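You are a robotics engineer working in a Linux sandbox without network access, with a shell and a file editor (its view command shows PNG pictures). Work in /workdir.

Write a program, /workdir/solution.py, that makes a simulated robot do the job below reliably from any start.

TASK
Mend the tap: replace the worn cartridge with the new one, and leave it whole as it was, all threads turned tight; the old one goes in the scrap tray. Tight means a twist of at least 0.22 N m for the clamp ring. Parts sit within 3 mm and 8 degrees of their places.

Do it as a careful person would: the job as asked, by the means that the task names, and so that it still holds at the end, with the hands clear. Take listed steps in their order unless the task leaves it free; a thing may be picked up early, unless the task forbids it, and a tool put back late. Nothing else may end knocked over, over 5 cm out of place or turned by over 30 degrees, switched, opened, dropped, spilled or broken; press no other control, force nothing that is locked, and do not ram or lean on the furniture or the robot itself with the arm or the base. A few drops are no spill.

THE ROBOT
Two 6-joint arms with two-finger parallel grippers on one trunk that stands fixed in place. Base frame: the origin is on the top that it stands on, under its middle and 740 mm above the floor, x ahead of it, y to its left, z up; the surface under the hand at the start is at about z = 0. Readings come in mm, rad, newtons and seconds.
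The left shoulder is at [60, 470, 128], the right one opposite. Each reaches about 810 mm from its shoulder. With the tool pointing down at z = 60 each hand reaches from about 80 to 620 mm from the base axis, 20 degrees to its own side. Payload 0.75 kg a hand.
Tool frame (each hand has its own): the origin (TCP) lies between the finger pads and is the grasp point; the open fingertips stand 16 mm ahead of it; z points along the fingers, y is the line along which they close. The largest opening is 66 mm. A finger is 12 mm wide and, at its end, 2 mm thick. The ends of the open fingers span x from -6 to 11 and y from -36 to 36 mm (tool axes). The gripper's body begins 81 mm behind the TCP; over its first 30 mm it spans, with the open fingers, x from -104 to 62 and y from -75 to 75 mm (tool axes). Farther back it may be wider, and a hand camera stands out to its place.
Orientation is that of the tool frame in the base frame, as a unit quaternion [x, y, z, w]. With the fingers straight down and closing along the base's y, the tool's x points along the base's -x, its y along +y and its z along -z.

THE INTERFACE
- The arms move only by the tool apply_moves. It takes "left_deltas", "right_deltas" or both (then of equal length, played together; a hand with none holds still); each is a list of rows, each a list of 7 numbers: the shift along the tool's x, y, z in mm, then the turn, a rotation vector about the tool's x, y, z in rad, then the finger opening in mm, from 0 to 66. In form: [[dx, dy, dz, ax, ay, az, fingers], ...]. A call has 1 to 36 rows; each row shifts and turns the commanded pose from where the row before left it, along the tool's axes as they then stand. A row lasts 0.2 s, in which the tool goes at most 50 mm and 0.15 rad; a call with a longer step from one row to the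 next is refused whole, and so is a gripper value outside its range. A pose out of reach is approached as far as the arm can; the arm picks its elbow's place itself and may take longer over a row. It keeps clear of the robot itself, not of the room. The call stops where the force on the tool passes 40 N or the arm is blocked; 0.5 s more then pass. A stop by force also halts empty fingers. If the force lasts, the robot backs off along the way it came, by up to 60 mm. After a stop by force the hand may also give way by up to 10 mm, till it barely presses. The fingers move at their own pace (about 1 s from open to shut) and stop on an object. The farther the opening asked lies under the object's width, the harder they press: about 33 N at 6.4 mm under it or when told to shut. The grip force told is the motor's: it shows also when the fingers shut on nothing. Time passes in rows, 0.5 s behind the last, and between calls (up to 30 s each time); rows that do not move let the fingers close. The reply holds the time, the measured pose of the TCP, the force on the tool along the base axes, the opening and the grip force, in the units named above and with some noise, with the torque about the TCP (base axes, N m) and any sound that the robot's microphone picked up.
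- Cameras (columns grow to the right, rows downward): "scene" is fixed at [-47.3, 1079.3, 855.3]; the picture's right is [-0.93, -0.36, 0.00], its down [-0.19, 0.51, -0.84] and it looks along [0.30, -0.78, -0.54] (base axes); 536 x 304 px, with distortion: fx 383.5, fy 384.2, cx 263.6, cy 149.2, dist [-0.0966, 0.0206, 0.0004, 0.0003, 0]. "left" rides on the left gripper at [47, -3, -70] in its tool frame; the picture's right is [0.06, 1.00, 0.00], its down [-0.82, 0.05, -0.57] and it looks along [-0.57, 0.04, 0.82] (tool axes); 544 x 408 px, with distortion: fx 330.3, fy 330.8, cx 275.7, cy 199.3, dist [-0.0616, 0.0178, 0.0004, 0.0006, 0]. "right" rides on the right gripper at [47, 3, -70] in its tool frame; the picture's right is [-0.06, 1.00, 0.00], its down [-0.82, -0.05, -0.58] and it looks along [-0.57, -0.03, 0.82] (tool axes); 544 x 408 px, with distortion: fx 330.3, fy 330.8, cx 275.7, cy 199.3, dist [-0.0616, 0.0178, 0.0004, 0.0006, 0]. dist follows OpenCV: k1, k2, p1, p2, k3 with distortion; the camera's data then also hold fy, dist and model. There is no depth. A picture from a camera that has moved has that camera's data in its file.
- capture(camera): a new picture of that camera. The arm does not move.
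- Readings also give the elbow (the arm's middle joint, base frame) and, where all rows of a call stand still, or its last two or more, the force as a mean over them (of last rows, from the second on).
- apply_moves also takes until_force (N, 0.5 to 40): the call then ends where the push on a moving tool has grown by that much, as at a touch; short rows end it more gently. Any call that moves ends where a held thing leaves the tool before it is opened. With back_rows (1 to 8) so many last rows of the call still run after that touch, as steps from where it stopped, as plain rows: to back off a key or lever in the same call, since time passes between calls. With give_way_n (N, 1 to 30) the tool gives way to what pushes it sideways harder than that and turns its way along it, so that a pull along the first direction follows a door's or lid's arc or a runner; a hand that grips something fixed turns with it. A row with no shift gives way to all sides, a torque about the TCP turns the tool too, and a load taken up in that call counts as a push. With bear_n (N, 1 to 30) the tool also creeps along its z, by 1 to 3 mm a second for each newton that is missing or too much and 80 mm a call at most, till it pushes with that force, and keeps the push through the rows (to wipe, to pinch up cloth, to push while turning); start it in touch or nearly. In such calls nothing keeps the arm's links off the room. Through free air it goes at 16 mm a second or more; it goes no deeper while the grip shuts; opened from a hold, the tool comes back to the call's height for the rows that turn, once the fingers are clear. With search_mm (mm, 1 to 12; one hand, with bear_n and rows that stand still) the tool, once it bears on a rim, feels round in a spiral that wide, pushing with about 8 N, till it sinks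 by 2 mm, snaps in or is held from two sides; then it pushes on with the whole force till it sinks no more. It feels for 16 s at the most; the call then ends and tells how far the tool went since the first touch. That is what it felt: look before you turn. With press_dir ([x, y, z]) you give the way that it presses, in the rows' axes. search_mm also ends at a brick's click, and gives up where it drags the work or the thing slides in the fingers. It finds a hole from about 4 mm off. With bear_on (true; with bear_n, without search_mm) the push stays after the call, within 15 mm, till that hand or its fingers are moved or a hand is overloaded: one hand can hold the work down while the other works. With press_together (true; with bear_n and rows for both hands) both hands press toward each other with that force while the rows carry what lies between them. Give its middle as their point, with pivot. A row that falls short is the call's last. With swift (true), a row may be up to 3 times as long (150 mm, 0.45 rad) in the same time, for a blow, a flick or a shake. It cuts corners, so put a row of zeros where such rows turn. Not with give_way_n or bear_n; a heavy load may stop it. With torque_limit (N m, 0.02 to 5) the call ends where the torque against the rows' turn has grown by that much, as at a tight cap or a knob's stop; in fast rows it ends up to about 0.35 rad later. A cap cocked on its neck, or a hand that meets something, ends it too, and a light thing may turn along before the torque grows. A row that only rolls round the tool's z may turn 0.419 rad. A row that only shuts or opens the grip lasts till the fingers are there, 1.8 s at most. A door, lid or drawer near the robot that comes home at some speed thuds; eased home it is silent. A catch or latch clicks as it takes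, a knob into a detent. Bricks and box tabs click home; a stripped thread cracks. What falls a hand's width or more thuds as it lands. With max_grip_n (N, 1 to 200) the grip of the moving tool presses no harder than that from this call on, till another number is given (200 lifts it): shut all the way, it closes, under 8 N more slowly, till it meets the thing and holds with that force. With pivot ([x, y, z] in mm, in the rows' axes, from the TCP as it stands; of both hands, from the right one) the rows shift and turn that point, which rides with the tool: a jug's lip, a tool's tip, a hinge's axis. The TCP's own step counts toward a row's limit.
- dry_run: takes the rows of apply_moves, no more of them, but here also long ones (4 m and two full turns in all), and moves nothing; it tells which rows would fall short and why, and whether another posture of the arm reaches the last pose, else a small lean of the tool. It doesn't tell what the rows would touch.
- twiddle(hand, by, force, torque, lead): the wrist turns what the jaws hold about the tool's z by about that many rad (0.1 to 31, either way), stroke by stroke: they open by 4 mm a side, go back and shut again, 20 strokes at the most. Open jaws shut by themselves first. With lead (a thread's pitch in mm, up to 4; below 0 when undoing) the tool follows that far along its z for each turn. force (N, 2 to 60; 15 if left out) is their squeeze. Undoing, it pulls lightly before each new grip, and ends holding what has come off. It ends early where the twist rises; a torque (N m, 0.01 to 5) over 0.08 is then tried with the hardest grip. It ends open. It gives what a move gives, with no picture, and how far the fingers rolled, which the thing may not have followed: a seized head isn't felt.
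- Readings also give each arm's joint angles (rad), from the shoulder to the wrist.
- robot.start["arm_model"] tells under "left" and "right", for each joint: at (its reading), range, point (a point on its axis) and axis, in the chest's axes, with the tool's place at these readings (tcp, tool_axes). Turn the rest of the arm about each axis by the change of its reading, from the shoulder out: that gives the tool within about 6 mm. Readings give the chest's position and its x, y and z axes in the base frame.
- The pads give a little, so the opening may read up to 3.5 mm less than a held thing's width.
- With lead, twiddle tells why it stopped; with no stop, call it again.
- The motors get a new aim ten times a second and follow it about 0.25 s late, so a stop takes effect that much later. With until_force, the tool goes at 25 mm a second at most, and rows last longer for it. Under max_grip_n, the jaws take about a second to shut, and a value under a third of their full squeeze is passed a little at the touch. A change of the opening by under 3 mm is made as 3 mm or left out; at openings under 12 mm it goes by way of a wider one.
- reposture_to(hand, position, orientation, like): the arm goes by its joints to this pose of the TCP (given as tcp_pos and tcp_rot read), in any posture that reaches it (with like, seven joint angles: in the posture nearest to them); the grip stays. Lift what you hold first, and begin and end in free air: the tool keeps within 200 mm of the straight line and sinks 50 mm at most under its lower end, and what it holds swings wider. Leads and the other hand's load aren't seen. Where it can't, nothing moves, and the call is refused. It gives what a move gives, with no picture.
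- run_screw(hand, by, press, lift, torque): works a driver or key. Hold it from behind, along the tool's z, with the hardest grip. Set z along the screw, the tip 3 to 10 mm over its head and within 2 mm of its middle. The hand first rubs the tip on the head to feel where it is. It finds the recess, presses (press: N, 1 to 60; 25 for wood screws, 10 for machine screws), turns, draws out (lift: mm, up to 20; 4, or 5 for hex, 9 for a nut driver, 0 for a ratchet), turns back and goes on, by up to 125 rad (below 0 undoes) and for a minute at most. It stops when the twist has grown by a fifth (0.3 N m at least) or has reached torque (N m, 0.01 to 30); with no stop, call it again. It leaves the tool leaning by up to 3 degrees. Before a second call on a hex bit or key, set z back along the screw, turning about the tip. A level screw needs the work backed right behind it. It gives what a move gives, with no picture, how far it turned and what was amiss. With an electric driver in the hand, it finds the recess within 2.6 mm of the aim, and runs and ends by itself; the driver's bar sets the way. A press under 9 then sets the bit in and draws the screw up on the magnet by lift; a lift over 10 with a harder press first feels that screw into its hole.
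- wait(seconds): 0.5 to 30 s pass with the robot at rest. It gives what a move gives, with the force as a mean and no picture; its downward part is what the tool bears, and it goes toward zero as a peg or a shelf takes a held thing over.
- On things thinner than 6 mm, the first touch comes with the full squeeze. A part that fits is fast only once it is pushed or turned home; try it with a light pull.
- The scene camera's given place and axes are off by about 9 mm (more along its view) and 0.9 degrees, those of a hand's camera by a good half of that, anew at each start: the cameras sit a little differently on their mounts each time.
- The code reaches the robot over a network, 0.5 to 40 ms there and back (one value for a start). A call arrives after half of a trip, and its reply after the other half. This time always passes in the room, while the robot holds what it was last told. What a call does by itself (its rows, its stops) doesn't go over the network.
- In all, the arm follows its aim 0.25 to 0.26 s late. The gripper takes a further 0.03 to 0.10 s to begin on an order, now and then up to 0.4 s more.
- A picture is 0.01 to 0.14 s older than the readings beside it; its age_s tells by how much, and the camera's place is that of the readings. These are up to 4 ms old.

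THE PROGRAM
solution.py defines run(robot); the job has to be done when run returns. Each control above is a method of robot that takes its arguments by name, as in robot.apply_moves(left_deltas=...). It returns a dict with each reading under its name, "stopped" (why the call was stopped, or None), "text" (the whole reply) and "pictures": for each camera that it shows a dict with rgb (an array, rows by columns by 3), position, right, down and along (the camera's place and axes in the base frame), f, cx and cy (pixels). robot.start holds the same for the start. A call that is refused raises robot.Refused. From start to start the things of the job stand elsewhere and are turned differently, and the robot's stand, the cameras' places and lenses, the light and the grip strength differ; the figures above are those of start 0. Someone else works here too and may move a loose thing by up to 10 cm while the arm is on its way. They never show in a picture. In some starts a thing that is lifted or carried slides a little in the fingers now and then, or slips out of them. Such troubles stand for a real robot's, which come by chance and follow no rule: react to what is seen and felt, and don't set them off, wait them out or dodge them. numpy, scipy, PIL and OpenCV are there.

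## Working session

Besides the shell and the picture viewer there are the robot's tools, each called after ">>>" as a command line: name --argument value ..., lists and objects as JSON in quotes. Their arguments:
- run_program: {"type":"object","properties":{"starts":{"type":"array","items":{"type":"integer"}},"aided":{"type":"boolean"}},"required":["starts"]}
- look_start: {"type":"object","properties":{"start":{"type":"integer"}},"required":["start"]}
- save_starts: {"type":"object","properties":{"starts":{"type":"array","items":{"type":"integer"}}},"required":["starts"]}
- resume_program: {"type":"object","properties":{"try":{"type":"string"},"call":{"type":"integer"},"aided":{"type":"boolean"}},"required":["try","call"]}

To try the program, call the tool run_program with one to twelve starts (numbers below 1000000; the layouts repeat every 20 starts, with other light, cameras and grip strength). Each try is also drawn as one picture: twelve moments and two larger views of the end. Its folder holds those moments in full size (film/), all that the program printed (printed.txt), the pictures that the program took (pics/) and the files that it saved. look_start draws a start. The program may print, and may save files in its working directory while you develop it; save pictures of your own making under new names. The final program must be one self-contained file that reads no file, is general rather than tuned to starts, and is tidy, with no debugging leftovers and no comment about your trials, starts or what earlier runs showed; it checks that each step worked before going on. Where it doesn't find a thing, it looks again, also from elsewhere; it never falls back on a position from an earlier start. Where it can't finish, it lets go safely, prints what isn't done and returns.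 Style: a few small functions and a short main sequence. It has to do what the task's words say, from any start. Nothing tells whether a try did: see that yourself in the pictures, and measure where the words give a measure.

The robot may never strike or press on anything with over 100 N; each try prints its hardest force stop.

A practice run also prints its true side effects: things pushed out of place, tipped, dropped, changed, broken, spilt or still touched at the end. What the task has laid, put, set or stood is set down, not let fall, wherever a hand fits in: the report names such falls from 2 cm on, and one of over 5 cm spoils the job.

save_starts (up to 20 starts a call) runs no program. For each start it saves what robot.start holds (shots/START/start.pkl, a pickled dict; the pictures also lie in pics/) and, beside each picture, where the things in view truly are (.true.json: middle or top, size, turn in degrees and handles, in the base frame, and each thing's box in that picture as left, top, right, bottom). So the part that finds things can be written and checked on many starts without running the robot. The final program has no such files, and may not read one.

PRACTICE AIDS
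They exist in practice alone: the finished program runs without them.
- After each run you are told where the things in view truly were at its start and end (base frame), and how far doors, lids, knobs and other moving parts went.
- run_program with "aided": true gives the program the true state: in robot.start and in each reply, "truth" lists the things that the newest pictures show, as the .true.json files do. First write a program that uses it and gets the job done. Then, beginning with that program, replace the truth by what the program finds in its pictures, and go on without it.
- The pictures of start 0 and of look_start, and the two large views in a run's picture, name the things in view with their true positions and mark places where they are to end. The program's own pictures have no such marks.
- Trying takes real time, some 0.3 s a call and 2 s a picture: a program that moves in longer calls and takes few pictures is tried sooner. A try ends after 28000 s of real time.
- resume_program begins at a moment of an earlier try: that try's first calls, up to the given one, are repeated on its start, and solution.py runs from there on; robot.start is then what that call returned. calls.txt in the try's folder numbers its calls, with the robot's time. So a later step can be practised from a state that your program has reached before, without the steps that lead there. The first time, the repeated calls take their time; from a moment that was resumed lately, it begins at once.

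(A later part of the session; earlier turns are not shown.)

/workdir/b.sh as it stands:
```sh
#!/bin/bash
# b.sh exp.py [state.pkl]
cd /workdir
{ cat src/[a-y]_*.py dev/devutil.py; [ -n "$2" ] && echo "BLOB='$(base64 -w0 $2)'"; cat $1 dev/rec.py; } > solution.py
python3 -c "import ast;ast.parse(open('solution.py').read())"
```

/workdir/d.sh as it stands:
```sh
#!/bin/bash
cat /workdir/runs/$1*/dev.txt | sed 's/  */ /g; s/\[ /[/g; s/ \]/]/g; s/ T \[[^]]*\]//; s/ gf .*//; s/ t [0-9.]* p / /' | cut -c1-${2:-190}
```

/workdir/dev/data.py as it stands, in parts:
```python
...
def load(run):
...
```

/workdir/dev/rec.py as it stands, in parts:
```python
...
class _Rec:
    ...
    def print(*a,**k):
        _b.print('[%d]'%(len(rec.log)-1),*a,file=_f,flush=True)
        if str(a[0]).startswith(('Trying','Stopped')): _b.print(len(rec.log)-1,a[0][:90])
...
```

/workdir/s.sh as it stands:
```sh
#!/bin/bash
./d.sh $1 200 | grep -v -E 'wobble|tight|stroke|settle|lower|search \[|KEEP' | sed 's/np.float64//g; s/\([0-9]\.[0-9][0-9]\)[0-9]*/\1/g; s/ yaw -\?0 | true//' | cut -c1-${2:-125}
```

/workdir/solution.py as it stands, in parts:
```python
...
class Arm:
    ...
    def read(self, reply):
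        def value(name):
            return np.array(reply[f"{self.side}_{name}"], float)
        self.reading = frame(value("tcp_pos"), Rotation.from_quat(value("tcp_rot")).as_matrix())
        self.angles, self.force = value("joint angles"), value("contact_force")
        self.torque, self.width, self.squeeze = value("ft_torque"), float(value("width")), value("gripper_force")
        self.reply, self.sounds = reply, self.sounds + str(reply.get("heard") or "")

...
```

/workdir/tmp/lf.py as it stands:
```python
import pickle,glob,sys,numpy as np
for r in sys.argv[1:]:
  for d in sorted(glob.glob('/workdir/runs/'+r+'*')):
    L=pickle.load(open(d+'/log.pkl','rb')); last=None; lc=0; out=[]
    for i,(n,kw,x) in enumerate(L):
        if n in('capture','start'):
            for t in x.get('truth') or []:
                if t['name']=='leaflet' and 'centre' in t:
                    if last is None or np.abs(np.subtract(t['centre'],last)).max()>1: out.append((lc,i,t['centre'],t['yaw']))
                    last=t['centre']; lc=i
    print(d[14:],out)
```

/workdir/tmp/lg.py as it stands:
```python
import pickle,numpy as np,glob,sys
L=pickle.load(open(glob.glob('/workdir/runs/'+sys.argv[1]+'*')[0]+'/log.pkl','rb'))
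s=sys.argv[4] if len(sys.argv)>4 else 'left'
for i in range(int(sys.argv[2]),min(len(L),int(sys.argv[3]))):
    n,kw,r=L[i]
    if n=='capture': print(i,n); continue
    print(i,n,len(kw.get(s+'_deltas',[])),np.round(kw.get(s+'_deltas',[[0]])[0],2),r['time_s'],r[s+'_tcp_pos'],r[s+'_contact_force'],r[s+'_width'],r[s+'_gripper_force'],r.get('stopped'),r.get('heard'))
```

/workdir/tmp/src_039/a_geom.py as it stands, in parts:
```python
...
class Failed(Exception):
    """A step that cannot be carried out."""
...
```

>>> run_program --starts '[139,140,141,142,143,144,145,146,147,148,149,150]' --aided true

```text
start 139: the program ran to its end; ended at 735 s after 434 calls; force stops 0; side effects: none; picture: runs/039_start139/film.png
truly, at the start (base frame, mm): new cartridge middle [293.0, -78.0, 33.0], turned 125.0 degrees; tap lever middle [270.0, 100.0, 157.0], turned -90.0 degrees; chrome shroud middle [300.0, 100.0, 115.0], turned -90.0 degrees; scrap tray top [143.0, -126.0, 4.0], turned -53.0 degrees; scrap tray middle [143.0, -126.0, 13.0], turned -53.0 degrees; leaflet middle [565.0, 325.0, 133.0], turned -86.0 degrees
truly, at the end (base frame, mm): tap lever middle [270.0, 99.0, 157.0], turned -89.0 degrees; chrome shroud middle [300.0, 100.0, 115.0], turned -90.0 degrees; worn cartridge middle [142.0, -132.0, 37.0], turned -90.0 degrees; scrap tray top [143.0, -126.0, 4.0], turned -53.0 degrees; scrap tray middle [143.0, -126.0, 13.0], turned -53.0 degrees; leaflet middle [565.0, 325.0, 133.0], turned -86.0 degrees

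start 140: the program ran to its end; ended at 810 s after 468 calls; force stops 0; side effects: none; picture: runs/039_start140/film.png
truly, at the start (base frame, mm): new cartridge middle [324.0, -30.0, 33.0], turned 45.0 degrees; tap lever middle [320.0, 100.0, 157.0], turned -90.0 degrees; chrome shroud middle [350.0, 100.0, 115.0], turned -90.0 degrees; scrap tray top [197.0, -61.0, 4.0], turned -176.0 degrees; scrap tray middle [197.0, -61.0, 13.0], turned -176.0 degrees; leaflet middle [562.0, 222.0, 133.0], turned -95.0 degrees
truly, at the end (base frame, mm): tap lever middle [320.0, 100.0, 157.0], turned -89.0 degrees; chrome shroud middle [350.0, 100.0, 115.0], turned -90.0 degrees; worn cartridge middle [202.0, -69.0, 37.0], turned -90.0 degrees; scrap tray top [197.0, -61.0, 4.0], turned -176.0 degrees; scrap tray middle [197.0, -61.0, 13.0], turned -176.0 degrees; leaflet middle [562.0, 222.0, 133.0], turned -95.0 degrees
166 Trying again: the worn cartridge is slipping from the fingers.

start 141: the program ran to its end; ended at 899 s after 505 calls; force stops 0; side effects: none; picture: runs/039_start141/film.png
truly, at the start (base frame, mm): new cartridge middle [292.0, -30.0, 33.0], turned 141.0 degrees; tap lever middle [270.0, 100.0, 157.0], turned -90.0 degrees; chrome shroud middle [300.0, 100.0, 115.0], turned -90.0 degrees; scrap tray top [145.0, -19.0, 4.0], turned -69.0 degrees; scrap tray middle [145.0, -19.0, 13.0], turned -69.0 degrees; leaflet middle [630.0, 228.0, 133.0], turned -93.0 degrees
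truly, at the end (base frame, mm): tap lever middle [270.0, 100.0, 157.0], turned -90.0 degrees; chrome shroud middle [300.0, 100.0, 115.0], turned -91.0 degrees; worn cartridge middle [146.0, -18.0, 37.0], turned -122.0 degrees; scrap tray top [145.0, -19.0, 4.0], turned -69.0 degrees; scrap tray middle [145.0, -19.0, 13.0], turned -69.0 degrees
278 Trying again: the ring is slipping from the fingers.
290 Trying again: the ring does not show on the tap.

start 142: the program ran to its end; ended at 778 s after 465 calls; force stops 0; side effects: none; picture: runs/039_start142/film.png
truly, at the start (base frame, mm): new cartridge middle [171.0, -132.0, 33.0], turned 35.0 degrees; tap lever middle [170.0, 0.0, 157.0], turned -90.0 degrees; chrome shroud middle [200.0, 0.0, 115.0], turned -90.0 degrees; scrap tray top [117.0, -246.0, 4.0], turned 43.0 degrees; leaflet middle [474.0, 275.0, 133.0], turned -77.0 degrees; scrap tray middle [117.0, -246.0, 13.0], turned 43.0 degrees
truly, at the end (base frame, mm): tap lever middle [170.0, -1.0, 157.0], turned -88.0 degrees; chrome shroud middle [200.0, 0.0, 115.0], turned -89.0 degrees; worn cartridge middle [119.0, -248.0, 37.0], turned -90.0 degrees; scrap tray top [117.0, -246.0, 4.0], turned 43.0 degrees; scrap tray middle [117.0, -246.0, 13.0], turned 43.0 degrees; leaflet middle [474.0, 275.0, 133.0], turned -77.0 degrees

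start 143: the program ran to its end; ended at 742 s after 429 calls; force stops 0; side effects: none; picture: runs/039_start143/film.png
truly, at the start (base frame, mm): new cartridge middle [306.0, -58.0, 33.0], turned 61.0 degrees; tap lever middle [320.0, 100.0, 157.0], turned -90.0 degrees; chrome shroud middle [350.0, 100.0, 115.0], turned -90.0 degrees; scrap tray top [186.0, -111.0, 4.0], turned 44.0 degrees; scrap tray middle [186.0, -111.0, 13.0], turned 44.0 degrees; leaflet middle [567.0, 270.0, 133.0], turned -79.0 degrees
truly, at the end (base frame, mm): tap lever middle [320.0, 100.0, 157.0], turned -90.0 degrees; chrome shroud middle [350.0, 100.0, 115.0], turned -91.0 degrees; worn cartridge middle [186.0, -115.0, 37.0], turned -89.0 degrees; scrap tray top [186.0, -111.0, 4.0], turned 44.0 degrees; scrap tray middle [186.0, -111.0, 13.0], turned 44.0 degrees; leaflet middle [567.0, 270.0, 133.0], turned -79.0 degrees

start 144: the program ran to its end; ended at 884 s after 526 calls; force stops 0; side effects: none; picture: runs/039_start144/film.png
truly, at the start (base frame, mm): new cartridge middle [386.0, -22.0, 33.0], turned -117.0 degrees; tap lever middle [170.0, 100.0, 157.0], turned -90.0 degrees; chrome shroud middle [200.0, 100.0, 115.0], turned -90.0 degrees; scrap tray top [179.0, -80.0, 4.0], turned 32.0 degrees; leaflet middle [408.0, 370.0, 133.0], turned -99.0 degrees; scrap tray middle [179.0, -80.0, 13.0], turned 32.0 degrees
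truly, at the end (base frame, mm): tap lever middle [170.0, 101.0, 157.0], turned -90.0 degrees; chrome shroud middle [200.0, 100.0, 115.0], turned -90.0 degrees; worn cartridge middle [181.0, -84.0, 37.0], turned -89.0 degrees; scrap tray top [179.0, -80.0, 4.0], turned 32.0 degrees; leaflet middle [408.0, 370.0, 133.0], turned -99.0 degrees; scrap tray middle [179.0, -80.0, 13.0], turned 32.0 degrees
173 Trying again: the ring is slipping from the fingers.

start 145: the program ran to its end; ended at 814 s after 447 calls; force stops 0; side effects: none; picture: runs/039_start145/film.png
truly, at the start (base frame, mm): new cartridge middle [224.0, 34.0, 33.0], turned -104.0 degrees; tap lever middle [320.0, 100.0, 157.0], turned -90.0 degrees; chrome shroud middle [350.0, 100.0, 115.0], turned -90.0 degrees; scrap tray top [322.0, -135.0, 4.0], turned 174.0 degrees; scrap tray middle [322.0, -135.0, 13.0], turned 174.0 degrees; leaflet middle [604.0, 371.0, 133.0], turned -96.0 degrees
truly, at the end (base frame, mm): tap lever middle [320.0, 100.0, 158.0], turned -91.0 degrees; chrome shroud middle [350.0, 100.0, 115.0], turned -90.0 degrees; worn cartridge middle [321.0, -135.0, 37.0], turned -120.0 degrees; scrap tray top [322.0, -135.0, 4.0], turned 174.0 degrees; scrap tray middle [322.0, -135.0, 13.0], turned 174.0 degrees
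396 Trying again: the lever is no longer where it was.

start 146: the program ran to its end; ended at 748 s after 430 calls; force stops 0; side effects: none; picture: runs/039_start146/film.png
truly, at the start (base frame, mm): new cartridge middle [121.0, -149.0, 33.0], turned 149.0 degrees; tap lever middle [270.0, 100.0, 157.0], turned -90.0 degrees; chrome shroud middle [300.0, 100.0, 115.0], turned -90.0 degrees; scrap tray top [253.0, -135.0, 4.0], turned 100.0 degrees; scrap tray middle [253.0, -135.0, 13.0], turned 100.0 degrees
truly, at the end (base frame, mm): tap lever middle [270.0, 100.0, 157.0], turned -90.0 degrees; chrome shroud middle [300.0, 100.0, 115.0], turned -90.0 degrees; worn cartridge middle [253.0, -139.0, 37.0], turned -89.0 degrees; scrap tray top [253.0, -135.0, 4.0], turned 100.0 degrees; scrap tray middle [253.0, -135.0, 13.0], turned 100.0 degrees; leaflet middle [596.0, 342.0, 133.0], turned -77.0 degrees

start 147: the program ran to its end; ended at 729 s after 426 calls; force stops 0; side effects: none; picture: runs/039_start147/film.png
truly, at the start (base frame, mm): new cartridge middle [218.0, -82.0, 33.0], turned -178.0 degrees; tap lever middle [220.0, 100.0, 157.0], turned -90.0 degrees; chrome shroud middle [250.0, 100.0, 115.0], turned -90.0 degrees; scrap tray top [257.0, -231.0, 4.0], turned -122.0 degrees; scrap tray middle [257.0, -231.0, 13.0], turned -122.0 degrees; leaflet middle [486.0, 223.0, 133.0], turned -109.0 degrees
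truly, at the end (base frame, mm): tap lever middle [220.0, 100.0, 157.0], turned -89.0 degrees; chrome shroud middle [250.0, 100.0, 115.0], turned -91.0 degrees; worn cartridge middle [256.0, -236.0, 37.0], turned -120.0 degrees; scrap tray top [257.0, -230.0, 4.0], turned -122.0 degrees; scrap tray middle [257.0, -230.0, 13.0], turned -122.0 degrees; leaflet middle [486.0, 223.0, 133.0], turned -109.0 degrees
380 Trying again: the lever is no longer where it was.

start 148: the program ran to its end; ended at 756 s after 443 calls; force stops 0; side effects: none; picture: runs/039_start148/film.png
truly, at the start (base frame, mm): new cartridge middle [285.0, -36.0, 33.0], turned 162.0 degrees; tap lever middle [220.0, 100.0, 157.0], turned -90.0 degrees; chrome shroud middle [250.0, 100.0, 115.0], turned -90.0 degrees; scrap tray top [137.0, -86.0, 4.0], turned 25.0 degrees; leaflet middle [480.0, 394.0, 133.0], turned -82.0 degrees; scrap tray middle [137.0, -86.0, 13.0], turned 25.0 degrees
truly, at the end (base frame, mm): tap lever middle [220.0, 100.0, 157.0], turned -90.0 degrees; chrome shroud middle [250.0, 100.0, 115.0], turned -93.0 degrees; worn cartridge middle [138.0, -86.0, 37.0], turned -91.0 degrees; scrap tray top [137.0, -86.0, 4.0], turned 25.0 degrees; scrap tray middle [137.0, -86.0, 13.0], turned 25.0 degrees; leaflet middle [480.0, 394.0, 133.0], turned -82.0 degrees

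start 149: the program ran to its end; ended at 766 s after 432 calls; force stops 0; side effects: none; picture: runs/039_start149/film.png
truly, at the start (base frame, mm): new cartridge middle [172.0, -9.0, 33.0], turned 156.0 degrees; tap lever middle [320.0, 100.0, 157.0], turned -90.0 degrees; chrome shroud middle [350.0, 100.0, 115.0], turned -90.0 degrees; scrap tray top [293.0, -173.0, 4.0], turned 176.0 degrees; scrap tray middle [293.0, -173.0, 13.0], turned 176.0 degrees; leaflet middle [683.0, 271.0, 133.0], turned -92.0 degrees
truly, at the end (base frame, mm): tap lever middle [320.0, 100.0, 157.0], turned -89.0 degrees; chrome shroud middle [350.0, 100.0, 115.0], turned -90.0 degrees; worn cartridge middle [292.0, -175.0, 37.0], turned -89.0 degrees; scrap tray top [293.0, -173.0, 4.0], turned 176.0 degrees; scrap tray middle [293.0, -173.0, 13.0], turned 176.0 degrees
263 Trying again: the ring is no longer where it was.

start 150: the program ran to its end; ended at 695 s after 420 calls; force stops 0; side effects: none; picture: runs/039_start150/film.png
truly, at the start (base frame, mm): new cartridge middle [245.0, -16.0, 33.0], turned -164.0 degrees; tap lever middle [220.0, 100.0, 157.0], turned -90.0 degrees; chrome shroud middle [250.0, 100.0, 115.0], turned -90.0 degrees; scrap tray top [156.0, -208.0, 4.0], turned -62.0 degrees; scrap tray middle [156.0, -208.0, 13.0], turned -62.0 degrees; leaflet middle [547.0, 250.0, 133.0], turned -94.0 degrees
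truly, at the end (base frame, mm): tap lever middle [220.0, 101.0, 157.0], turned -91.0 degrees; chrome shroud middle [250.0, 100.0, 115.0], turned -89.0 degrees; worn cartridge middle [156.0, -207.0, 37.0], turned -91.0 degrees; scrap tray top [156.0, -208.0, 4.0], turned -62.0 degrees; scrap tray middle [156.0, -208.0, 13.0], turned -62.0 degrees; leaflet middle [547.0, 250.0, 133.0], turned -94.0 degrees
```

```bash
cd /workdir; python3 tmp/stat.py 039 | cut -c1-220; python3 tmp/lf.py 039; for s in 139 140 141 142 143 144 145 146 147 148 149 150; do echo $s $(grep ' grip ' runs/039_start$s/dev.txt | sed 's/.*grip//; s/  */ /g' | tr '\n' ';') tray $(grep -c ' tray False' runs/039_start$s/dev.txt); done
```

```text
039_start139 {'new': 93.3, 'T': 0.46, 'ring': 98.7, 'shroud': 92.5, 'lever': 141.3} 4 [3, 3, 4, 2] snap@24.2 lower
039_start140 {'new': 92.4, 'T': 0.45, 'ring': 98.8, 'shroud': 92.4, 'lever': 141.2} 4 [2, 3, 4, 2] snap@22.0 lower
039_start141 {'new': 92.9, 'ring': 97.6, 'T': 0.42, 'shroud': 91.6, 'lever': 140.9} 4 [3, 3, 4, 3] 278:left snap@18.8 lower
039_start142 {'new': 92.1, 'T': 0.47, 'ring': 97.7, 'shroud': 91.1, 'lever': 140.1} 4 [2, 3, 4, 2] snap@23.9 lower
039_start143 {'new': 93.4, 'T': 0.44, 'ring': 98.9, 'shroud': 92.4, 'lever': 141.4} 4 [3, 3, 4, 2] snap@18.2 lower
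039_start144 {'new': 91.4, 'T': 0.49, 'ring': 97.8, 'shroud': 91.3, 'lever': 140.2} 5 [3, 3, 4, 3] 173:left snap@20.2 lower
039_start145 {'new': 92.3, 'T': 0.43, 'ring': 97.9, 'shroud': 91.7, 'lever': 140.7} 4 [10, 3, 4, 3] snap@25.8 lower
039_start146 {'new': 92.0, 'T': 0.47, 'ring': 97.5, 'shroud': 91.0, 'lever': 139.8} 4 [3, 3, 5, 2] snap@25.7 lower
039_start147 {'new': 91.6, 'T': 0.46, 'ring': 98.5, 'shroud': 92.1, 'lever': 140.9} 4 [3, 3, 4, 2] snap@22.8 lower
039_start148 {'new': 92.6, 'T': 0.46, 'ring': 97.5, 'shroud': 91.5, 'lever': 139.9} 4 [3, 3, 4, 2] snap@20.4 lower
039_start149 {'new': 92.1, 'T': 0.46, 'ring': 98.4, 'shroud': 91.8, 'lever': 140.6} 5 [3, 3, 4, 3] snap@19.8 lower
039_start150 {'new': 92.2, 'T': 0.43, 'ring': 98.7, 'shroud': 92.1, 'lever': 141.4} 4 [2, 3, 4, 2] snap@21.4 lower
('held', 'lever') [0.41 0.43 0.43 0.43 0.44 0.45 0.45 0.45] 0.48
('held', 'new') [0.32 0.37 0.41 0.41 0.42 0.42 0.44 0.44] 0.53
('held', 'ring') [0.36 0.39 0.39 0.39 0.4  0.41 0.42 0.42] 0.5
('held', 'shroud') [0.38 0.41 0.41 0.41 0.42 0.42 0.42 0.43] 0.52
('held', 'worn') [0.35 0.37 0.37 0.38 0.39 0.39 0.4  0.4 ] 0.44
('locate', 'lever') [-0.28 -0.27 -0.13 -0.1   0.16  0.37  0.43  0.43] 0.48
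('locate', 'new') [0.37 0.39 0.39 0.39 0.39 0.4  0.4  0.4 ] 0.495
('locate', 'ring') [-0.31 -0.31 -0.05  0.04  0.08  0.08  0.1   0.42] 0.54
('locate', 'shroud') [0.38 0.39 0.4  0.41 0.41 0.41 0.41 0.42] 0.48
('locate', 'worn') [0.39 0.43 0.44 0.44 0.44 0.45 0.45 0.45] 0.48
039_start139 [(0, 0, [565.0, 325.0, 133.0], -86.0)]
039_start140 [(0, 0, [562.0, 222.0, 133.0], -95.0)]
039_start141 [(0, 0, [630.0, 228.0, 133.0], -93.0)]
039_start142 [(0, 0, [474.0, 275.0, 133.0], -77.0)]
039_start143 [(0, 0, [567.0, 270.0, 133.0], -79.0)]
039_start144 [(0, 0, [408.0, 370.0, 133.0], -99.0)]
039_start145 [(0, 0, [604.0, 371.0, 133.0], -96.0)]
039_start146 [(0, 9, [596.0, 342.0, 133.0], -77.0)]
039_start147 [(0, 0, [486.0, 223.0, 133.0], -109.0)]
039_start148 [(0, 0, [480.0, 394.0, 133.0], -82.0)]
039_start149 [(0, 0, [683.0, 271.0, 133.0], -92.0)]
039_start150 [(0, 0, [547.0, 250.0, 133.0], -94.0)]
139 [0. 0.] 0.0; [0. 0.] 0.0; [0. 0.] 0.0; [0. 0.] 0.0; [0. 0.] 0.0; [0. 0.] 0.0; tray 0
140 [0. 0.] 0.0; [0. 0.] 0.0; [0. 0.] 0.0; [0. 0.] 0.0; [0. 0.] 0.0; [0. 0.] 0.0; [0. 0.] 0.0; tray 0
141 [1.57 0. ] 1.6; [0. 0.] 0.0; [0. 0.] 0.0; [0. 2.44] 195.3; [-3.14 0.87] 72.8; [0. 0.] 0.0; [0. 0.] 0.0; [0. 0.] 0.0; tray 0
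142 [0. 0.] 0.0; [0. 0.] 0.0; [1.57 0. ] 1.6; [0. 0.] 0.0; [0. 0.] 0.0; [0. 0.] 0.0; tray 0
143 [0. 0.] 0.0; [0. 0.] 0.0; [0. 0.] 0.0; [0. 0.] 0.0; [0. 0.] 0.0; [0. 0.] 0.0; tray 0
144 [0. 0.] 0.0; [0. 0.] 0.0; [0. 0.] 0.0; [0. 0.] 0.0; [0. 0.] 0.0; [0. 0.] 0.0; tray 0
145 [0. 0.] 0.0; [0. 0.] 0.0; [0. 0.] 0.0; [0. 0.] 0.0; [0. 0.] 0.0; [0. 0.] 0.0; tray 0
146 [0. 0.] 0.0; [0. 0.] 0.0; [0. 0.] 0.0; [0. 0.] 0.0; [0. 0.] 0.0; [0. 0.] 0.0; tray 0
147 [0. 0.] 0.0; [0. 0.] 0.0; [0. 0.] 0.0; [0. 0.] 0.0; [0. 0.] 0.0; [0. 0.] 0.0; [0. 0.] 0.0; tray 0
148 [0. 0.] 0.0; [1.57 0. ] 1.6; [0. 0.] 0.0; [0. 0.] 0.0; [0. 0.] 0.0; [0. 0.] 0.0; tray 0
149 [0. 0.] 0.0; [0. 0.] 0.0; [0. 0.] 0.0; [-0.26 0. ] 0.3; [0. 0.] 0.0; [0. 0.] 0.0; tray 0
150 [0. 0.] 0.0; [0. 0.] 0.0; [0. 0.] 0.0; [0. 0.] 0.0; [0. 0.] 0.0; tray 0
```

```bash
cd /workdir && ./d.sh 039_start140 150 | awk -F'[][]' '$2>=158 && $2<=185' | grep -v 'search \['; echo; ./d.sh 039_start141 150 | awk -F'[][]' '$2>=270 && $2<=305' | grep -v 'search \['; echo; ./d.sh 039_start144 150 | awk -F'[][]' '$2>=166 && $2<=186' | grep -v 'search \['
```

```text
[162] settle 3 [-0.5 0.25 -1.94] [-0.07 0.16 -0.18]
[163] locate worn l 0.51 [-0.4 -0.3 92.5] tilt [0.5 0.2] ERR [0.4 -0.2 0.8] yaw 1 | true tilt 0 
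[165] held worn l 0.48 [-0.8 -0.4 91.3] tilt [1.5 0.1] ERR [0.6 -0.3 -0.4] yaw -1 | true tilt 0 hand [4. -0.1 66.3]
[166] Trying again: the worn cartridge is slipping from the fingers.
[166] BRING worn cartridge to_tray
[169] held worn l 0.44 [-159.5 71.8 67.5] tilt [-2.4 -0.6] ERR [-0.3 -0.6 0.6] yaw 0 | true tilt 2 hand [1.4 0.1 71.6]
[169] ground table 0 115
[171] held worn l 0.45 [-157. 70.1 31.2] tilt [-0.6 1.4] ERR [-0.8 -0.1 0.4] yaw -2 | true tilt 2 hand [2.1 -0.4 72.]
[171] ground table 1 85
[172] settle 1 [-1.07 -1.54 -2.1] [0.05 -0.23 0.15]
[173] lower l [-155.42 71.46 78.71] tilt [0.32 1.01] yaw 1.6 F [0.8 -1.6 3.4] w 7.8
[174] lower l [-155.25 71.77 75.91] tilt [0.32 0.99] yaw 1.6 F [0.5 -0.9 4.5] w 7.8
[175] lower l [-154.76 72.12 72.29] tilt [0.33 0.97] yaw 1.7 F [0.3 -0.8 4.3] w 7.8
[176] lower l [-154.34 71.31 72.03] tilt [0.1 0.96] yaw 1.7 F [1.4 -1.4 16.7] w 7.8
[178] held worn l 0.49 [-158. 71.4 0.1] tilt [0.6 -0.2] ERR [-0.2 -0.7 0.4] yaw -1 | true tilt 1 hand [2.5 0.1 72.]
[184] locate worn l 0.46 [-158.4 71.4 0.] tilt [-0. -0.] ERR [-1.9 -0.7 0.2] yaw -1 | true tilt 0 
[185] grip [0. 0.] 0.0

[270] locate ring l 0.54 [62.6 129.6 0.] tilt [0. 0.] ERR [1.6 -0.4 0.] yaw 0 | true tilt 0 
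[273] settle 3 [-0.82 0.21 -0.67] [0.11 0.15 0.2]
[274] locate ring l 0.58 [62.2 129.8 0.3] tilt [0. 0.] ERR [1.2 -0.2 0.3] yaw 0 | true tilt 0 
[276] held ring l 0.59 [62.6 129.4 -0.1] tilt [-0.2 -0.2] ERR [0.6 0.4 -0.1] yaw 0 | true tilt 0 hand [2.6 0.2 24.8]
[278] !! stopped in row 21 (left hand): the held thing left the tool; the commanded pose is now the measured one thud
[278] Trying again: the ring is slipping from the fingers.
[278] BRING ring to_tap
[284] locate ring l 0.08 [-3.8 -0.1 97.5] tilt [2.8 -2.] ERR [-46.9 -192.7 97.4] yaw 0 | true tilt 180 
[286] locate ring l 0.04 [-1.3 -1. 91.7] tilt [-2.2 2.8] ERR [-46. -192.2 91.7] yaw 0 | true tilt 180 
[290] locate ring l 0.08 [-2.9 -1.7 92.] tilt [2.8 0.9] 
[290] Trying again: the ring does not show on the tap.
[290] BRING ring to_tap
[294] locate ring l -0.05 [4.2 2.8 -0.] tilt [-0. 0.] ERR [-39.8 -189.2 -0.] yaw 0 | true tilt 180 
[294] search 90 ring l 0.25 [27.2 -21.4 22.1] tilt [29.5 -49.1] ERR [-8. -227.9 5.1] yaw -0 | true tilt 180 
[296] locate ring l 0.10 [-0.7 9.7 -0.] tilt [-0. 0.] ERR [-44.7 -182.3 -0.] yaw 0 | true tilt 180 
[296] search 179 ring l 0.62 [44.1 192.5 34.] tilt [0. 0.] ERR [0.1 0.5 0.] yaw 0 | true tilt 180 
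[298] search 179 ring l 0.61 [44.1 192.8 34.] tilt [-0. -0.] ERR [0.1 0.8 0.] yaw 0 | true tilt 180 
[299] grip [0. 2.44] 195.3
[301] locate ring l 0.48 [44.9 192.4 32.1] tilt [0. -0.] ERR [0.9 0.4 -1.9] yaw 0 | true tilt 180 
[303] settle 2 [-0.09 -0.54 -0.65] [0.22 0.22 0.14]
[304] locate ring l 0.46 [44.3 192.8 33.6] tilt [0. -0.] ERR [0.3 0.8 -0.4] yaw 0 | true tilt 180 

[166] locate ring l 0.46 [-1. -0. 102.3] tilt [-0.1 -0.3] ERR [-1. -0.1 0.3] yaw 0 | true tilt 0 
[168] held ring l 0.45 [-1.1 -0.4 102.2] tilt [0.1 0.2] ERR [-1.1 -0.3 0.2] yaw 0 | true tilt 0 hand [3.6 -0.1 26.5]
[169] pull l [2.51 0.15 128.74] tilt [0.08 0.17] yaw -0.2 F [0.2 -0.5 -0.7] w 43.0
[170] pull l [2.69 0.16 131.82] tilt [0.19 0.29] yaw -0.2 F [0.2 1.6 -8.1] w 43.0
[171] pull l [2.68 0.17 134.41] tilt [0.42 0.4] yaw -0.2 F [1.5 -4.2 -10.2] w 43.0
[172] pull l [1.58 2.95 138.55] tilt [1.57 0.75] yaw -0.2 F [0.6 -0.6 -7.] w 43.0
[173] !! stopped in row 11 (left hand): the held thing left the tool; the commanded pose is now the measured one 
[173] Trying again: the ring is slipping from the fingers.
[173] BRING ring to_table
[179] locate ring l 0.54 [-0.7 -0.5 102.4] tilt [0. 0.] ERR [-0.7 -0.5 0.4] yaw 0 | true tilt 0 
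[185] stroke l [-1.74 -0.28 124.] tilt [0.24 -0.] yaw 154.1 F [-1. 5.1 -0.4] w 41.9
```

```bash
cd /workdir && python3 tmp/lg.py 039_start141 274 281 | cut -c1-200; cat tmp/lf.py; python3 - <<'EOF'
import pickle,numpy as np
np.set_printoptions(precision=2,suppress=True,linewidth=200)
L=pickle.load(open('runs/039_start141/log.pkl','rb'))
print(np.array(L[278][1]['left_deltas'])[:,:3].cumsum(0).T)
print(L[278][2]['text'][-400:])
L=pickle.load(open('runs/039_start146/log.pkl','rb'))
last=None
for i,(n,k,r) in enumerate(L):
    for t in r.get('truth') or []:
        if t['name']=='leaflet' and 'centre' in t and (t['centre'],t['yaw'])!=last: last=(t['centre'],t['yaw']); print(i,last)
EOF
./d.sh 039_start145 150 | grep -A32 'held new l' | sed -n 1,40p
```

```text
274 capture
275 apply_moves 2 [0. 0. 0. 0. 0. 0. 0.] 416.7 [364.4, 224.5, 24.9] [-2.3, 0.4, 2.0] 42.8 33.0 None None
276 capture
277 apply_moves 5 [  0.05  -0.04 -10.     0.     0.     0.     0.  ] 419.3 [357.8, 229.2, 61.9] [1.1, -1.4, -8.4] 41.8 33.1 None None
278 apply_moves 21 [ 3.28 -7.35 -7.78  0.   -0.   -0.    0.  ] 424.5 [298.7, 97.6, 210.6] [1.2, -1.4, 0.5] 0.0 22.8 stopped in row 21 (left hand): the held thing left the tool; the commanded pose is n
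279 apply_moves 2 [0. 0. 0. 0. 0. 0. 0.] 425.5 [298.7, 97.6, 210.6] [1.8, -1.8, 1.0] 0.0 23.1 None None
280 apply_moves 2 [ 0.  0.  0.  0.  0.  0. 24.] 426.8 [298.7, 97.6, 210.6] [1.0, -2.4, 1.8] 24.1 0.0 None None
import pickle,glob,sys,numpy as np
for r in sys.argv[1:]:
  for d in sorted(glob.glob('/workdir/runs/'+r+'*')):
    L=pickle.load(open(d+'/log.pkl','rb')); last=None; lc=0; out=[]
    for i,(n,kw,x) in enumerate(L):
        if n in('capture','start'):
            for t in x.get('truth') or []:
                if t['name']=='leaflet' and 'centre' in t:
                    if last is None or np.abs(np.subtract(t['centre'],last)).max()>1: out.append((lc,i,t['centre'],t['yaw']))
                    last=t['centre']; lc=i
    print(d[14:],out)
[[   3.28    6.55    9.81   13.07   16.32   19.56   22.79   26.01   29.26   32.5    35.67   38.84   40.53   42.22   43.91   45.58   48.65   51.73   54.82   57.91   57.91]
 [  -7.35  -14.71  -22.08  -29.45  -36.84  -44.23  -51.63  -59.04  -66.45  -73.88  -81.32  -88.76  -92.5   -96.24  -99.98 -103.74 -111.18 -118.62 -126.08 -133.53 -133.53]
 [  -7.78  -15.56  -23.33  -31.1   -38.86  -46.62  -54.37  -62.12  -71.62  -81.12  -87.09  -93.06 -103.81 -114.56 -125.31 -136.06 -136.   -135.93 -137.62 -139.31 -139.31]]
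ripper_force: 0.0
right_joint angles: [1.089, -0.421, 0.0, 1.843, -0.009, 1.651, 1.159]
right_elbow: [27.9, -530.8, 426.0]
left joints allow a turn about the tool's z of: [4.014, -1.92]
chest position: [-0.2, 0.2, 128.1]
chest axes: [[1.0, 0.0, 0.0], [0.0, 1.0, 0.0], [0.0, 0.0, 1.0]]
heard: thud
stopped in row 21 (left hand): the held thing left the tool; the commanded pose is now the measured one
8 ([596.0, 342.0, 133.0], -77.0)
[240] held new l 0.58 [-124.5 -66.9 -1.1] tilt [0.5 -0.7] ERR [0.4 -0.9 -0.8] yaw 0 | true tilt 0 hand [1.2 0.4 64.1]
[243] held new l 0.48 [2.3 1.3 139.3] tilt [0.8 0.8] ERR [0.2 -0.1 -1.5] yaw -5 | true tilt 1 hand [1.3 0.5 65.]
[245] settle 2 [0.7 0.35 1.56] [-0.23 -0.16 -0.1]
[246] wobble l [-0.03 -0.35 169.58] tilt [-0.39 -1.06] yaw 5.6 F [4. -4.3 8.5] w 7.8
[247] held new l 0.58 [-0.5 -0.2 104.7] tilt [0.4 -0.4] ERR [0.2 0.5 -1.1] yaw -0 | true tilt 1 hand [1.6 0.8 64.9]
[248] wobble l [1.07 0.56 166.58] tilt [-0.39 -1.05] yaw 5.4 F [1.8 -2.1 6.6] w 7.8
[249] held new l 0.59 [-0.3 0.5 103.2] tilt [0.7 -0.1] ERR [-0.3 0.3 0.5] yaw -1 | true tilt 0 hand [2.5 0.6 63.3]
[250] wobble l [1.97 0.26 162.7] tilt [-0.49 -1.4] yaw 5.2 F [7.1 -6.9 10.9] w 7.8
[251] held new l 0.57 [-0.5 0.5 99.2] tilt [2.1 -0.4] ERR [0.2 0.2 -0.5] yaw -1 | true tilt 2 hand [3.9 1.1 63.4]
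[252] wobble l [1.77 0.66 162.3] tilt [-0.38 -1.28] yaw 5.4 F [4.6 -4.6 8.9] w 7.8
[253] held new l 0.57 [-0.7 0.6 98.1] tilt [2.6 -0.1] ERR [0.3 0.5 -0.6] yaw -2 | true tilt 1 hand [3.8 0.7 64.1]
[254] wobble l [1.87 0.34 160.21] tilt [-0.37 -1.62] yaw 5.2 F [5.1 -6.3 11.1] w 7.8
[255] held new l 0.60 [-0.6 0.6 96.6] tilt [2.5 -0.4] ERR [0.3 0.2 -1.1] yaw 1 | true tilt 2 hand [4.2 1. 63.5]
[256] wobble l [1.87 0.56 158.9] tilt [-0.49 -1.4] yaw 5.5 F [6.5 -6.3 10.9] w 7.8
[257] held new l 0.57 [-0.6 0.3 96.3] tilt [2. 0.] ERR [0. 0.3 0.6] yaw -2 | true tilt 2 hand [4. 0.7 62.5]
[258] wobble l [1.56 0.65 157.69] tilt [-0.61 -1.4] yaw 5.2 F [-4.4 7.3 -0.7] w 7.8
[259] held new l 0.58 [-0.7 0.5 94.9] tilt [1.9 -0.1] ERR [-0.1 0.3 0.2] yaw 1 | true tilt 1 hand [3.7 0.8 62.7]
[261] held new l 0.48 [-0.8 0.3 126.5] tilt [0.3 -0.3] ERR [-0.2 -0.2 -0.2] yaw 7 | true tilt 0 hand [1.7 -0. 62.9]
[265] settle 4 [0.19 0.8 1.11] [-0.06 -0.08 -0.04]
[266] wobble l [0.76 -0.03 168.17] tilt [-0.37 -0.71] yaw -6.2 F [2.6 -2. 2.4] w 7.8
[267] held new l 0.62 [-0.5 -0.1 104.5] tilt [0.9 0.] ERR [0.5 0. -1.2] yaw -1 | true tilt 0 hand [2.1 0.1 63.7]
[268] wobble l [0.27 -0.36 160.67] tilt [-0.64 -1.27] yaw -5.4 F [6.6 -9.2 13.8] w 7.8
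[269] held new l 0.59 [-0.5 -0.4 97.2] tilt [0.5 -0.1] ERR [0.3 -0.3 -0.5] yaw 1 | true tilt 0 hand [2.2 0.5 63.4]
[270] wobble l [-0.62 -0.06 159.06] tilt [-0.51 -0.94] yaw -5.1 F [0. 0.4 3.] w 7.8
[271] held new l 0.50 [-1.3 -0.1 94.1] tilt [0.9 -0.5] ERR [-0.2 -0.3 -2.6] yaw -2 | true tilt 1 hand [1.7 0.4 64.9]
[272] lower l [-0.04 -0.14 157.07] tilt [-0.63 -1.04] yaw -5.6 F [5.1 -7.7 12.9] w 7.8
[273] lower l [-0.14 -0.25 154.86] tilt [-0.86 -1.14] yaw -5.6 F [5.8 -7.1 14.8] w 7.8
[274] lower l [-0.15 -0.15 154.87] tilt [-1.22 -1.35] yaw -5.6 F [3.5 -6. 16.8] w 7.8
[275] lower l [0.54 -0.26 154.37] tilt [-1.35 -1.57] yaw -5.6 F [3.2 -2.1 20.1] w 7.8
[282] settle 2 [0.14 -2.01 0.69] [0.25 -0.15 -0.01]
[283] locate new l 0.58 [-0.4 -0.6 92.3] tilt [0.2 0.] ERR [0.3 -0.5 0.5] yaw 1 | true tilt 0 
[283] KEEP 283
[283] BRING ring to_tap
[287] locate ring l 0.69 [-71.8 209.4 0.] tilt [-0. -0.] ERR [-1.8 -0.6 0.] yaw 0 | true tilt 0 
[288] grip [0. 0.] 0.0
[290] locate ring l 0.54 [-71. 209.6 0.8] tilt [-0. 0.] ERR [-1. -0.4 0.8] yaw 0 | true tilt 0 
[293] settle 3 [-0.09 0.56 -1.64] [0.05 -0.01 0.2]
[294] locate ring l 0.55 [-70.8 210.3 0.5] tilt [-0. -0.] ERR [-0.8 0.3 0.5] yaw 0 | true tilt 0 
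[296] held ring l 0.56 [-70.9 209.1 0.5] tilt [0.2 0.2] ERR [-0.8 0.2 0.5] yaw 0 | true tilt 0 hand [2.4 -0. 27.2]
[299] held ring l 0.52 [1.4 4. 185.9] tilt [-1.2 0.2] ERR [0.1 0.1 -0.1] yaw 0 | true tilt 2 hand [2.5 -0.1 27.1]
```

```bash
cd /workdir && ls runs/039_start141/keep* runs/039_start150/keep*; cat > dev/movetray.py <<'EOF'
VERB=True
_ft=find_tray; _n=[0]
def find_tray(bench,arm):
    _n[0]+=1
    if _n[0]==1: bench.tray=bench.tray+(60,-80,0); print('FAKE shift before look')
    v=_ft(bench,arm)
    if _n[0]==1: bench.tray=bench.tray+(95,-20,0); print('FAKE shift after look')
    if _n[0]==2: bench.tray=bench.tray+(-30,-25,0); print('FAKE small shift after look')
    return v
_bring=bring
def bring(bench,step,part):
    _bring(bench,step,part); raise Failed('test over')
EOF
grep -E 'BRING|KEEP' runs/039_start150/dev.txt
```

```text
runs/039_start141/keep_108.pkl
runs/039_start141/keep_163.pkl
runs/039_start141/keep_196.pkl
runs/039_start141/keep_263.pkl
runs/039_start141/keep_408.pkl
runs/039_start141/keep_456.pkl
runs/039_start141/keep_500.pkl
runs/039_start141/keep_53.pkl
runs/039_start141/keep_79.pkl
runs/039_start150/keep_110.pkl
runs/039_start150/keep_167.pkl
runs/039_start150/keep_233.pkl
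runs/039_start150/keep_270.pkl
runs/039_start150/keep_330.pkl
runs/039_start150/keep_375.pkl
runs/039_start150/keep_414.pkl
runs/039_start150/keep_56.pkl
runs/039_start150/keep_81.pkl
[56] KEEP 56
[56] BRING lever to_table
[81] KEEP 81
[81] BRING shroud to_table
[110] KEEP 110
[110] BRING ring to_table
[167] KEEP 167
[167] BRING worn cartridge to_tray
[201] BRING worn cartridge to_tray
[233] KEEP 233
[233] BRING new cartridge to_tap
[270] KEEP 270
[270] BRING ring to_tap
[330] KEEP 330
[330] BRING shroud to_tap
[375] KEEP 375
[375] BRING lever to_tap
[414] KEEP 414
[414] BRING worn cartridge to_tray
```

```bash
cd /workdir && ./b.sh dev/movetray.py runs/039_start141/keep_163.pkl
```

```text
(no output)
```

>>> resume_program --try "039_start141" --call 163 --aided true

```text
start 141: the program ran to its end; ended at 309 s after 46 calls; force stops 0; side effects: none; picture: runs/040_start141/film.png
truly, at the start (base frame, mm): new cartridge middle [292.0, -30.0, 33.0], turned 141.0 degrees; tap lever middle [270.0, 100.0, 157.0], turned -90.0 degrees; chrome shroud middle [300.0, 100.0, 115.0], turned -90.0 degrees; scrap tray top [145.0, -19.0, 4.0], turned -69.0 degrees; scrap tray middle [145.0, -19.0, 13.0], turned -69.0 degrees; leaflet middle [630.0, 228.0, 133.0], turned -93.0 degrees
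truly, at the end (base frame, mm): new cartridge middle [292.0, -30.0, 33.0], turned 141.0 degrees; tap lever middle [240.0, 229.0, 18.0], turned -90.0 degrees; clamp ring middle [361.0, 230.0, 17.0], turned -156.0 degrees; chrome shroud middle [270.0, 319.0, 23.0], turned -90.0 degrees; worn cartridge middle [145.0, -18.0, 37.0], turned -121.0 degrees; scrap tray top [145.0, -19.0, 4.0], turned -69.0 degrees; scrap tray middle [145.0, -19.0, 13.0], turned -69.0 degrees
45 Stopped, as test over. Not done:
```

```bash
cd /workdir && ./s.sh 040 150 | head -60; ./b.sh dev/movetray.py runs/039_start150/keep_167.pkl
```

```text
[0] BRING worn cartridge to_tray
[5] locate worn l 0.48 [0.2 0.4 91.6] tilt [0.1 -0.] ERR [0.8 0.4 -0.2] yaw -1 | true tilt 0 
[11] locate worn l 0.51 [-0.2 0.2 91.6] tilt [0.3 -0.] ERR [0.5 0.2 -0.1] tilt 0 
[13] held worn l 0.42 [-0.3 0.1 91.7] tilt [0.9 -0.4] ERR [0.7 -0.1 -0.] yaw -2 | true tilt 1 hand [2.6 0.4 63.5]
[14] lift l [1.61 1.39 183.27] tilt [1.25 0.85] yaw 0.0 F [-0.7 1.2 -5.9] w 7.8
[15] held worn l 0.38 [-0.4 2.2 119.6] tilt [0.1 -1.1] ERR [0.1 0.5 -0.1] tilt 1 hand [1.1 -0.6 63.6]
[16] lift l [1.61 1.47 194.57] tilt [1.25 0.85] yaw -0.0 F [-1. 0.3 -6.5] w 7.8
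[17] held worn l 0.40 [-0.4 2.5 130.] tilt [0.6 -0.7] ERR [1.5 0. -0.8] yaw 1 | true tilt 1 hand [1. -0.4 64.6]
[17] FAKE shift before look
[19] tray False [-126.13 -122.24 0.] [-155. -119. 0.5] yaw 21 tilt 0
[21] tray True [-154.12 -116.49 0.] [-155. -119. 0.5] yaw 21 tilt 0
[21] FAKE shift after look
[23] held worn l 0.43 [-51.7 -133.5 84.4] tilt [-1.2 -0.7] ERR [-0.9 0.1 0.6] yaw 1 | true tilt 1 hand [0.6 -0.1 63.3]
[23] ground red 213 213
[25] tray False [-117.52 -115.4 0.] [-155. -119. 0.5] yaw 21 tilt 0
[27] tray True [-153.81 -116.5 0.] [-155. -119. 0.5] yaw 21 tilt 0
[27] FAKE small shift after look
[29] held worn l 0.42 [-176.1 -140.1 77.1] tilt [-0.6 -0.3] ERR [-0.9 0.8 0.3] tilt 2 hand [1.1 -0.3 63.5]
[29] ground red 51 209
[31] tray True [-153.19 -117.24 0.] [-155. -119. 0.5] yaw 21 tilt 0
[33] held worn l 0.49 [-146.1 -117.9 86.1] tilt [-1.3 0.2] ERR [-1.2 1. 1.3] yaw 1 | true tilt 1 hand [1. -0. 62.8]
[33] ground red 0 212
[35] held worn l 0.45 [-149.1 -123. 32.6] tilt [-0.6 0.6] ERR [-0.7 0.1 0.8] yaw 1 | true tilt 1 hand [1. 0.1 63.1]
[35] ground red 0 108
[41] held worn l 0.43 [-154.7 -118.6 5.] tilt [0. -0.1] ERR [-1. 0.1 1.2] tilt 0 hand [0.9 0.5 63.3]
[45] tray True [-154.5 -118.72 0.] [-155. -119. 0.5] yaw 21 tilt 0
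```

>>> resume_program --try "039_start150" --call 167 --aided true

```text
start 150: the program ran to its end; ended at 355 s after 74 calls; force stops 0; side effects: none; picture: runs/041_start150/film.png
truly, at the start (base frame, mm): new cartridge middle [245.0, -16.0, 33.0], turned -164.0 degrees; tap lever middle [220.0, 100.0, 157.0], turned -90.0 degrees; chrome shroud middle [250.0, 100.0, 115.0], turned -90.0 degrees; scrap tray top [156.0, -208.0, 4.0], turned -62.0 degrees; scrap tray middle [156.0, -208.0, 13.0], turned -62.0 degrees; leaflet middle [547.0, 250.0, 133.0], turned -94.0 degrees
truly, at the end (base frame, mm): new cartridge middle [245.0, -16.0, 33.0], turned -164.0 degrees; tap lever middle [191.0, 227.0, 18.0], turned -90.0 degrees; clamp ring middle [310.0, 228.0, 17.0], turned -170.0 degrees; chrome shroud middle [222.0, 317.0, 23.0], turned -90.0 degrees; worn cartridge middle [156.0, -211.0, 37.0], turned -91.0 degrees; scrap tray top [156.0, -208.0, 4.0], turned -62.0 degrees; scrap tray middle [156.0, -208.0, 13.0], turned -62.0 degrees; leaflet middle [547.0, 250.0, 133.0], turned -94.0 degrees
73 Stopped, as test over. Not done:
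```

```bash
cd /workdir && ./s.sh 041 150 | head -60
```

```text
[0] BRING worn cartridge to_tray
[5] locate worn l 0.47 [-0.2 -0.9 90.7] tilt [0.4 0.2] ERR [0.5 -0.8 -1.] tilt 0 
[12] locate worn l 0.52 [-0.6 -0.4 91.5] tilt [0.6 0.4] ERR [0.2 -0.2 -0.2] tilt 0 
[14] held worn l 0.43 [-0.7 -0.5 91.8] tilt [0.8 -0.2] ERR [0.2 -0.6 0.1] tilt 1 hand [3.1 0.3 62.3]
[15] lift l [1.55 2.26 179.93] tilt [1.31 1.19] yaw 0.1 F [1.2 -1.3 -6.6] w 7.9
[16] held worn l 0.38 [-2.3 3.3 118.6] tilt [0.6 -1.1] ERR [-0.4 -0.2 0.9] yaw -5 | true tilt 1 hand [2.6 -0.3 61.4]
[17] lift l [1.95 1.72 193.83] tilt [1.31 1.18] yaw 0.1 F [1. -1.2 -6.2] w 7.9
[18] held worn l 0.41 [-1.9 2.5 132.1] tilt [0.9 -0.6] ERR [0.1 0.3 0.3] yaw -5 | true tilt 1 hand [2.6 -0.7 61.8]
[20] held worn l 0.42 [-99.5 -103. 77.7] tilt [-0.7 0.5] ERR [0.6 -0.9 -0.1] tilt 1 hand [2.5 -0.6 62.3]
[20] ground table 0 108
[22] held worn l 0.43 [-94. -114.5 30.] tilt [0.2 0.9] ERR [0.6 -1. -0.7] yaw 1 | true tilt 1 hand [2.7 -0.6 62.6]
[22] ground table 0 85
[29] held worn l 0.43 [-94.8 -111.6 -0.3] tilt [-0. -0.1] ERR [0.7 -0.6 -1.1] yaw 2 | true tilt 1 hand [2.9 -0.2 62.6]
[31] BRING worn cartridge to_tray
[36] locate worn r 0.43 [-94.4 -112.4 -0.] tilt [0. -0.] ERR [0.1 -1.4 0.2] yaw 1 | true tilt 0 
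[37] grip [0. 0.] 0.0
[39] locate worn r 0.45 [-93.6 -112.6 -0.5] tilt [0. 0.] ERR [0.9 -1.6 -0.2] yaw -1 | true tilt 0 
[43] locate worn r 0.48 [-93.8 -112.1 0.4] tilt [0. -0.] ERR [0.7 -1.1 0.6] yaw 1 | true tilt 0 
[45] held worn r 0.45 [-94. -112.6 -0.4] tilt [0.6 0.1] ERR [0.9 -1.5 -0.2] yaw 1 | true tilt 0 hand [1.8 0.1 62.3]
[46] FAKE shift before look
[49] tray True [-90.88 -311.61 0.] [-94. -308. 0.5] yaw 28 tilt 0
[49] FAKE shift after look
[51] held worn r 0.42 [4.5 -358.3 62.6] tilt [2.1 2.3] ERR [3.2 -0.9 0.8] tilt 4 hand [1.6 0.4 61.3]
[51] ground red 242 242
[53] tray False [-56.64 -323.02 0.] [-94. -308. 0.5] yaw 28 tilt 0
[55] tray True [-91.31 -310.6 0.] [-94. -308. 0.5] yaw 28 tilt 0
[55] FAKE small shift after look
[57] held worn r 0.43 [-118.2 -356. 62.4] tilt [2.8 3.1] ERR [2.9 -2.1 -0.4] yaw 1 | true tilt 4 hand [2.1 0.1 62.7]
[57] ground red 69 232
[59] tray True [-92.17 -311.96 0.] [-94. -308. 0.5] yaw 28 tilt 0
[61] held worn r 0.42 [-77.4 -328.6 67.8] tilt [0.5 2.] ERR [2.4 -1.4 0.1] tilt 2 hand [2. 0.3 62.3]
[61] ground red 0 223
[63] held worn r 0.44 [-88.3 -310.4 32.5] tilt [-1.4 0.5] ERR [2.3 -1.1 0.7] tilt 1 hand [1.5 0.1 61.2]
[63] ground red 0 93
[69] held worn r 0.43 [-89.8 -311.8 4.4] tilt [0. -0.] ERR [2.7 -0.8 0.7] tilt 0 hand [1.7 -0.1 61.6]
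[73] tray True [-91.73 -310.05 0.] [-94. -308. 0.5] yaw 28 tilt 0
```

```bash
cd /workdir && cat > f.sh <<'EOF'
#!/bin/bash
cd /workdir
cat src/[a-y]_*.py | grep -v '#DEV' > solution.py
python3 -c "import ast;ast.parse(open('solution.py').read())"
EOF
chmod +x f.sh && ./f.sh && wc solution.py && awk 'length>115 {print FNR": "length}' solution.py; python3 -m pyflakes solution.py 2>&1 | head; python3 - <<'EOF'
import ast,re,builtins
s=open('/workdir/solution.py').read(); t=ast.parse(s)
names=[n.name for n in ast.walk(t) if isinstance(n,(ast.FunctionDef,ast.ClassDef))]+[x.id for n in t.body if isinstance(n,ast.Assign) for tt in n.targets for x in ast.walk(tt) if isinstance(x,ast.Name)]
print('rare',[(n,len(re.findall(r'\b%s\b'%n,s))) for n in names if len(re.findall(r'\b%s\b'%n,s))<2])
stored={n.id for n in ast.walk(t) if isinstance(n,ast.Name) and isinstance(n.ctx,ast.Store)}|set(names)|{a.arg for a in ast.walk(t) if isinstance(a,ast.arg)}|{(a.asname or a.name) for a in ast.walk(t) if isinstance(a,ast.alias)}|{h.name for h in ast.walk(t) if isinstance(h,ast.ExceptHandler)}
print('undefined',{n.id for n in ast.walk(t) if isinstance(n,ast.Name)}-stored-set(dir(builtins)))
for f in ast.walk(t):
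    if isinstance(f,ast.FunctionDef):
        st={n.id for n in ast.walk(f) if isinstance(n,ast.Name) and isinstance(n.ctx,ast.Store)}|{a.arg for a in f.args.args}
        ld={n.id for n in ast.walk(f) if isinstance(n,ast.Name) and isinstance(n.ctx,ast.Load)}
        if st-ld-{'_'}: print('unused',f.name,st-ld-{'_'})
        if f.end_lineno-f.lineno>22: print('long',f.name,f.end_lineno-f.lineno)
EOF
grep -n '#' solution.py | grep -v '# ---' | cut -c1-170; grep -n 'print\|open(\|truth' solution.py
```

```text
 1440  8249 64719 solution.py
452: 116
505: 116
766: 118
1021: 117
python3.13: No module named pyflakes
rare [('run', 1), ('__post_init__', 1)]
undefined set()
long fit_shape 31
unused sight_plate {'score'}
unused put_down_blindly {'bench'}
16:PLATE = np.array([45., 60., 14.])  # half length, half width, thickness
18:# One finger's outline as the hand camera sees it (tool axes, y from the pad).
21:REACH = 555.  # from the shoulder, for work with the fingers down
22:SWEEP = 4.8  # rad by which the wrist turns the ring in one grip
23:TIGHT = .36  # N m, with a margin over the 0.22 asked
25:LEAN = .7  # rad by which the hand can lean close over the table
26:SEEN, SURE = .26, .35  # the likeness from which a part counts as seen, and as seen beyond doubt
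173:        vivid = b0 - r0 > .1 * (b0 + 1)  # bluer than the table
290:        if not .015 < (out @ eye - abs(out) @ PLATE) / eye[2] < .2:  # a thin side face blurs the edge
418:            for name, spots in shape.spots.items()]  # the uppermost spots, as the others mirror the table
438:    metric = slope.T @ slope / len(slope)  # how far the outline moves, in square pixels
462:    seat: float  # where it sits
463:    entry: float  # where it meets the tap on its way down
464:    grip: float  # the grasp point, above its foot
465:    width: float  # between the fingers
466:    proud: float = 0.  # how far above its seat it rests until it is made fast
467:    clear: float = 172.  # where it is free of the tap
468:    press: float = 0.  # the opening with which the fingertips press it home
469:    turns: tuple = tuple(range(-180, 180, 15))  # the hand's yaws, in degrees, at which it can be gripped
470:    tilts: tuple = (0, 90, 180)  # the tilts, in degrees, at which it is looked for on the table
471:    rolled: Shape = None  # its looks when it lies, whichever side is up
531:    # Unknown errors: the tap's x, y and yaw, the table's height, six joint offsets.
803:            if other is not part and lies(other.pose):  # the hand will have to lean there
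950:    pose, score = max(fits, key=lambda fit: fit[1] + .08 * abs(fit[0][2, 2]))  # flat drawings pass for lying parts
1073:    costs += [35 * (lean < -.5) for _, lean in options]  # the camera would see only its flank
1407:            print(f"Trying again: {trouble}.")
1417:            print(f"While clearing the {arm.side} hand: {trouble}.")
1436:        print("The tap is mended.")
1438:        print(f"Stopped, as {trouble}. Not done:", "; ".join(text for _, _, text in steps))
```

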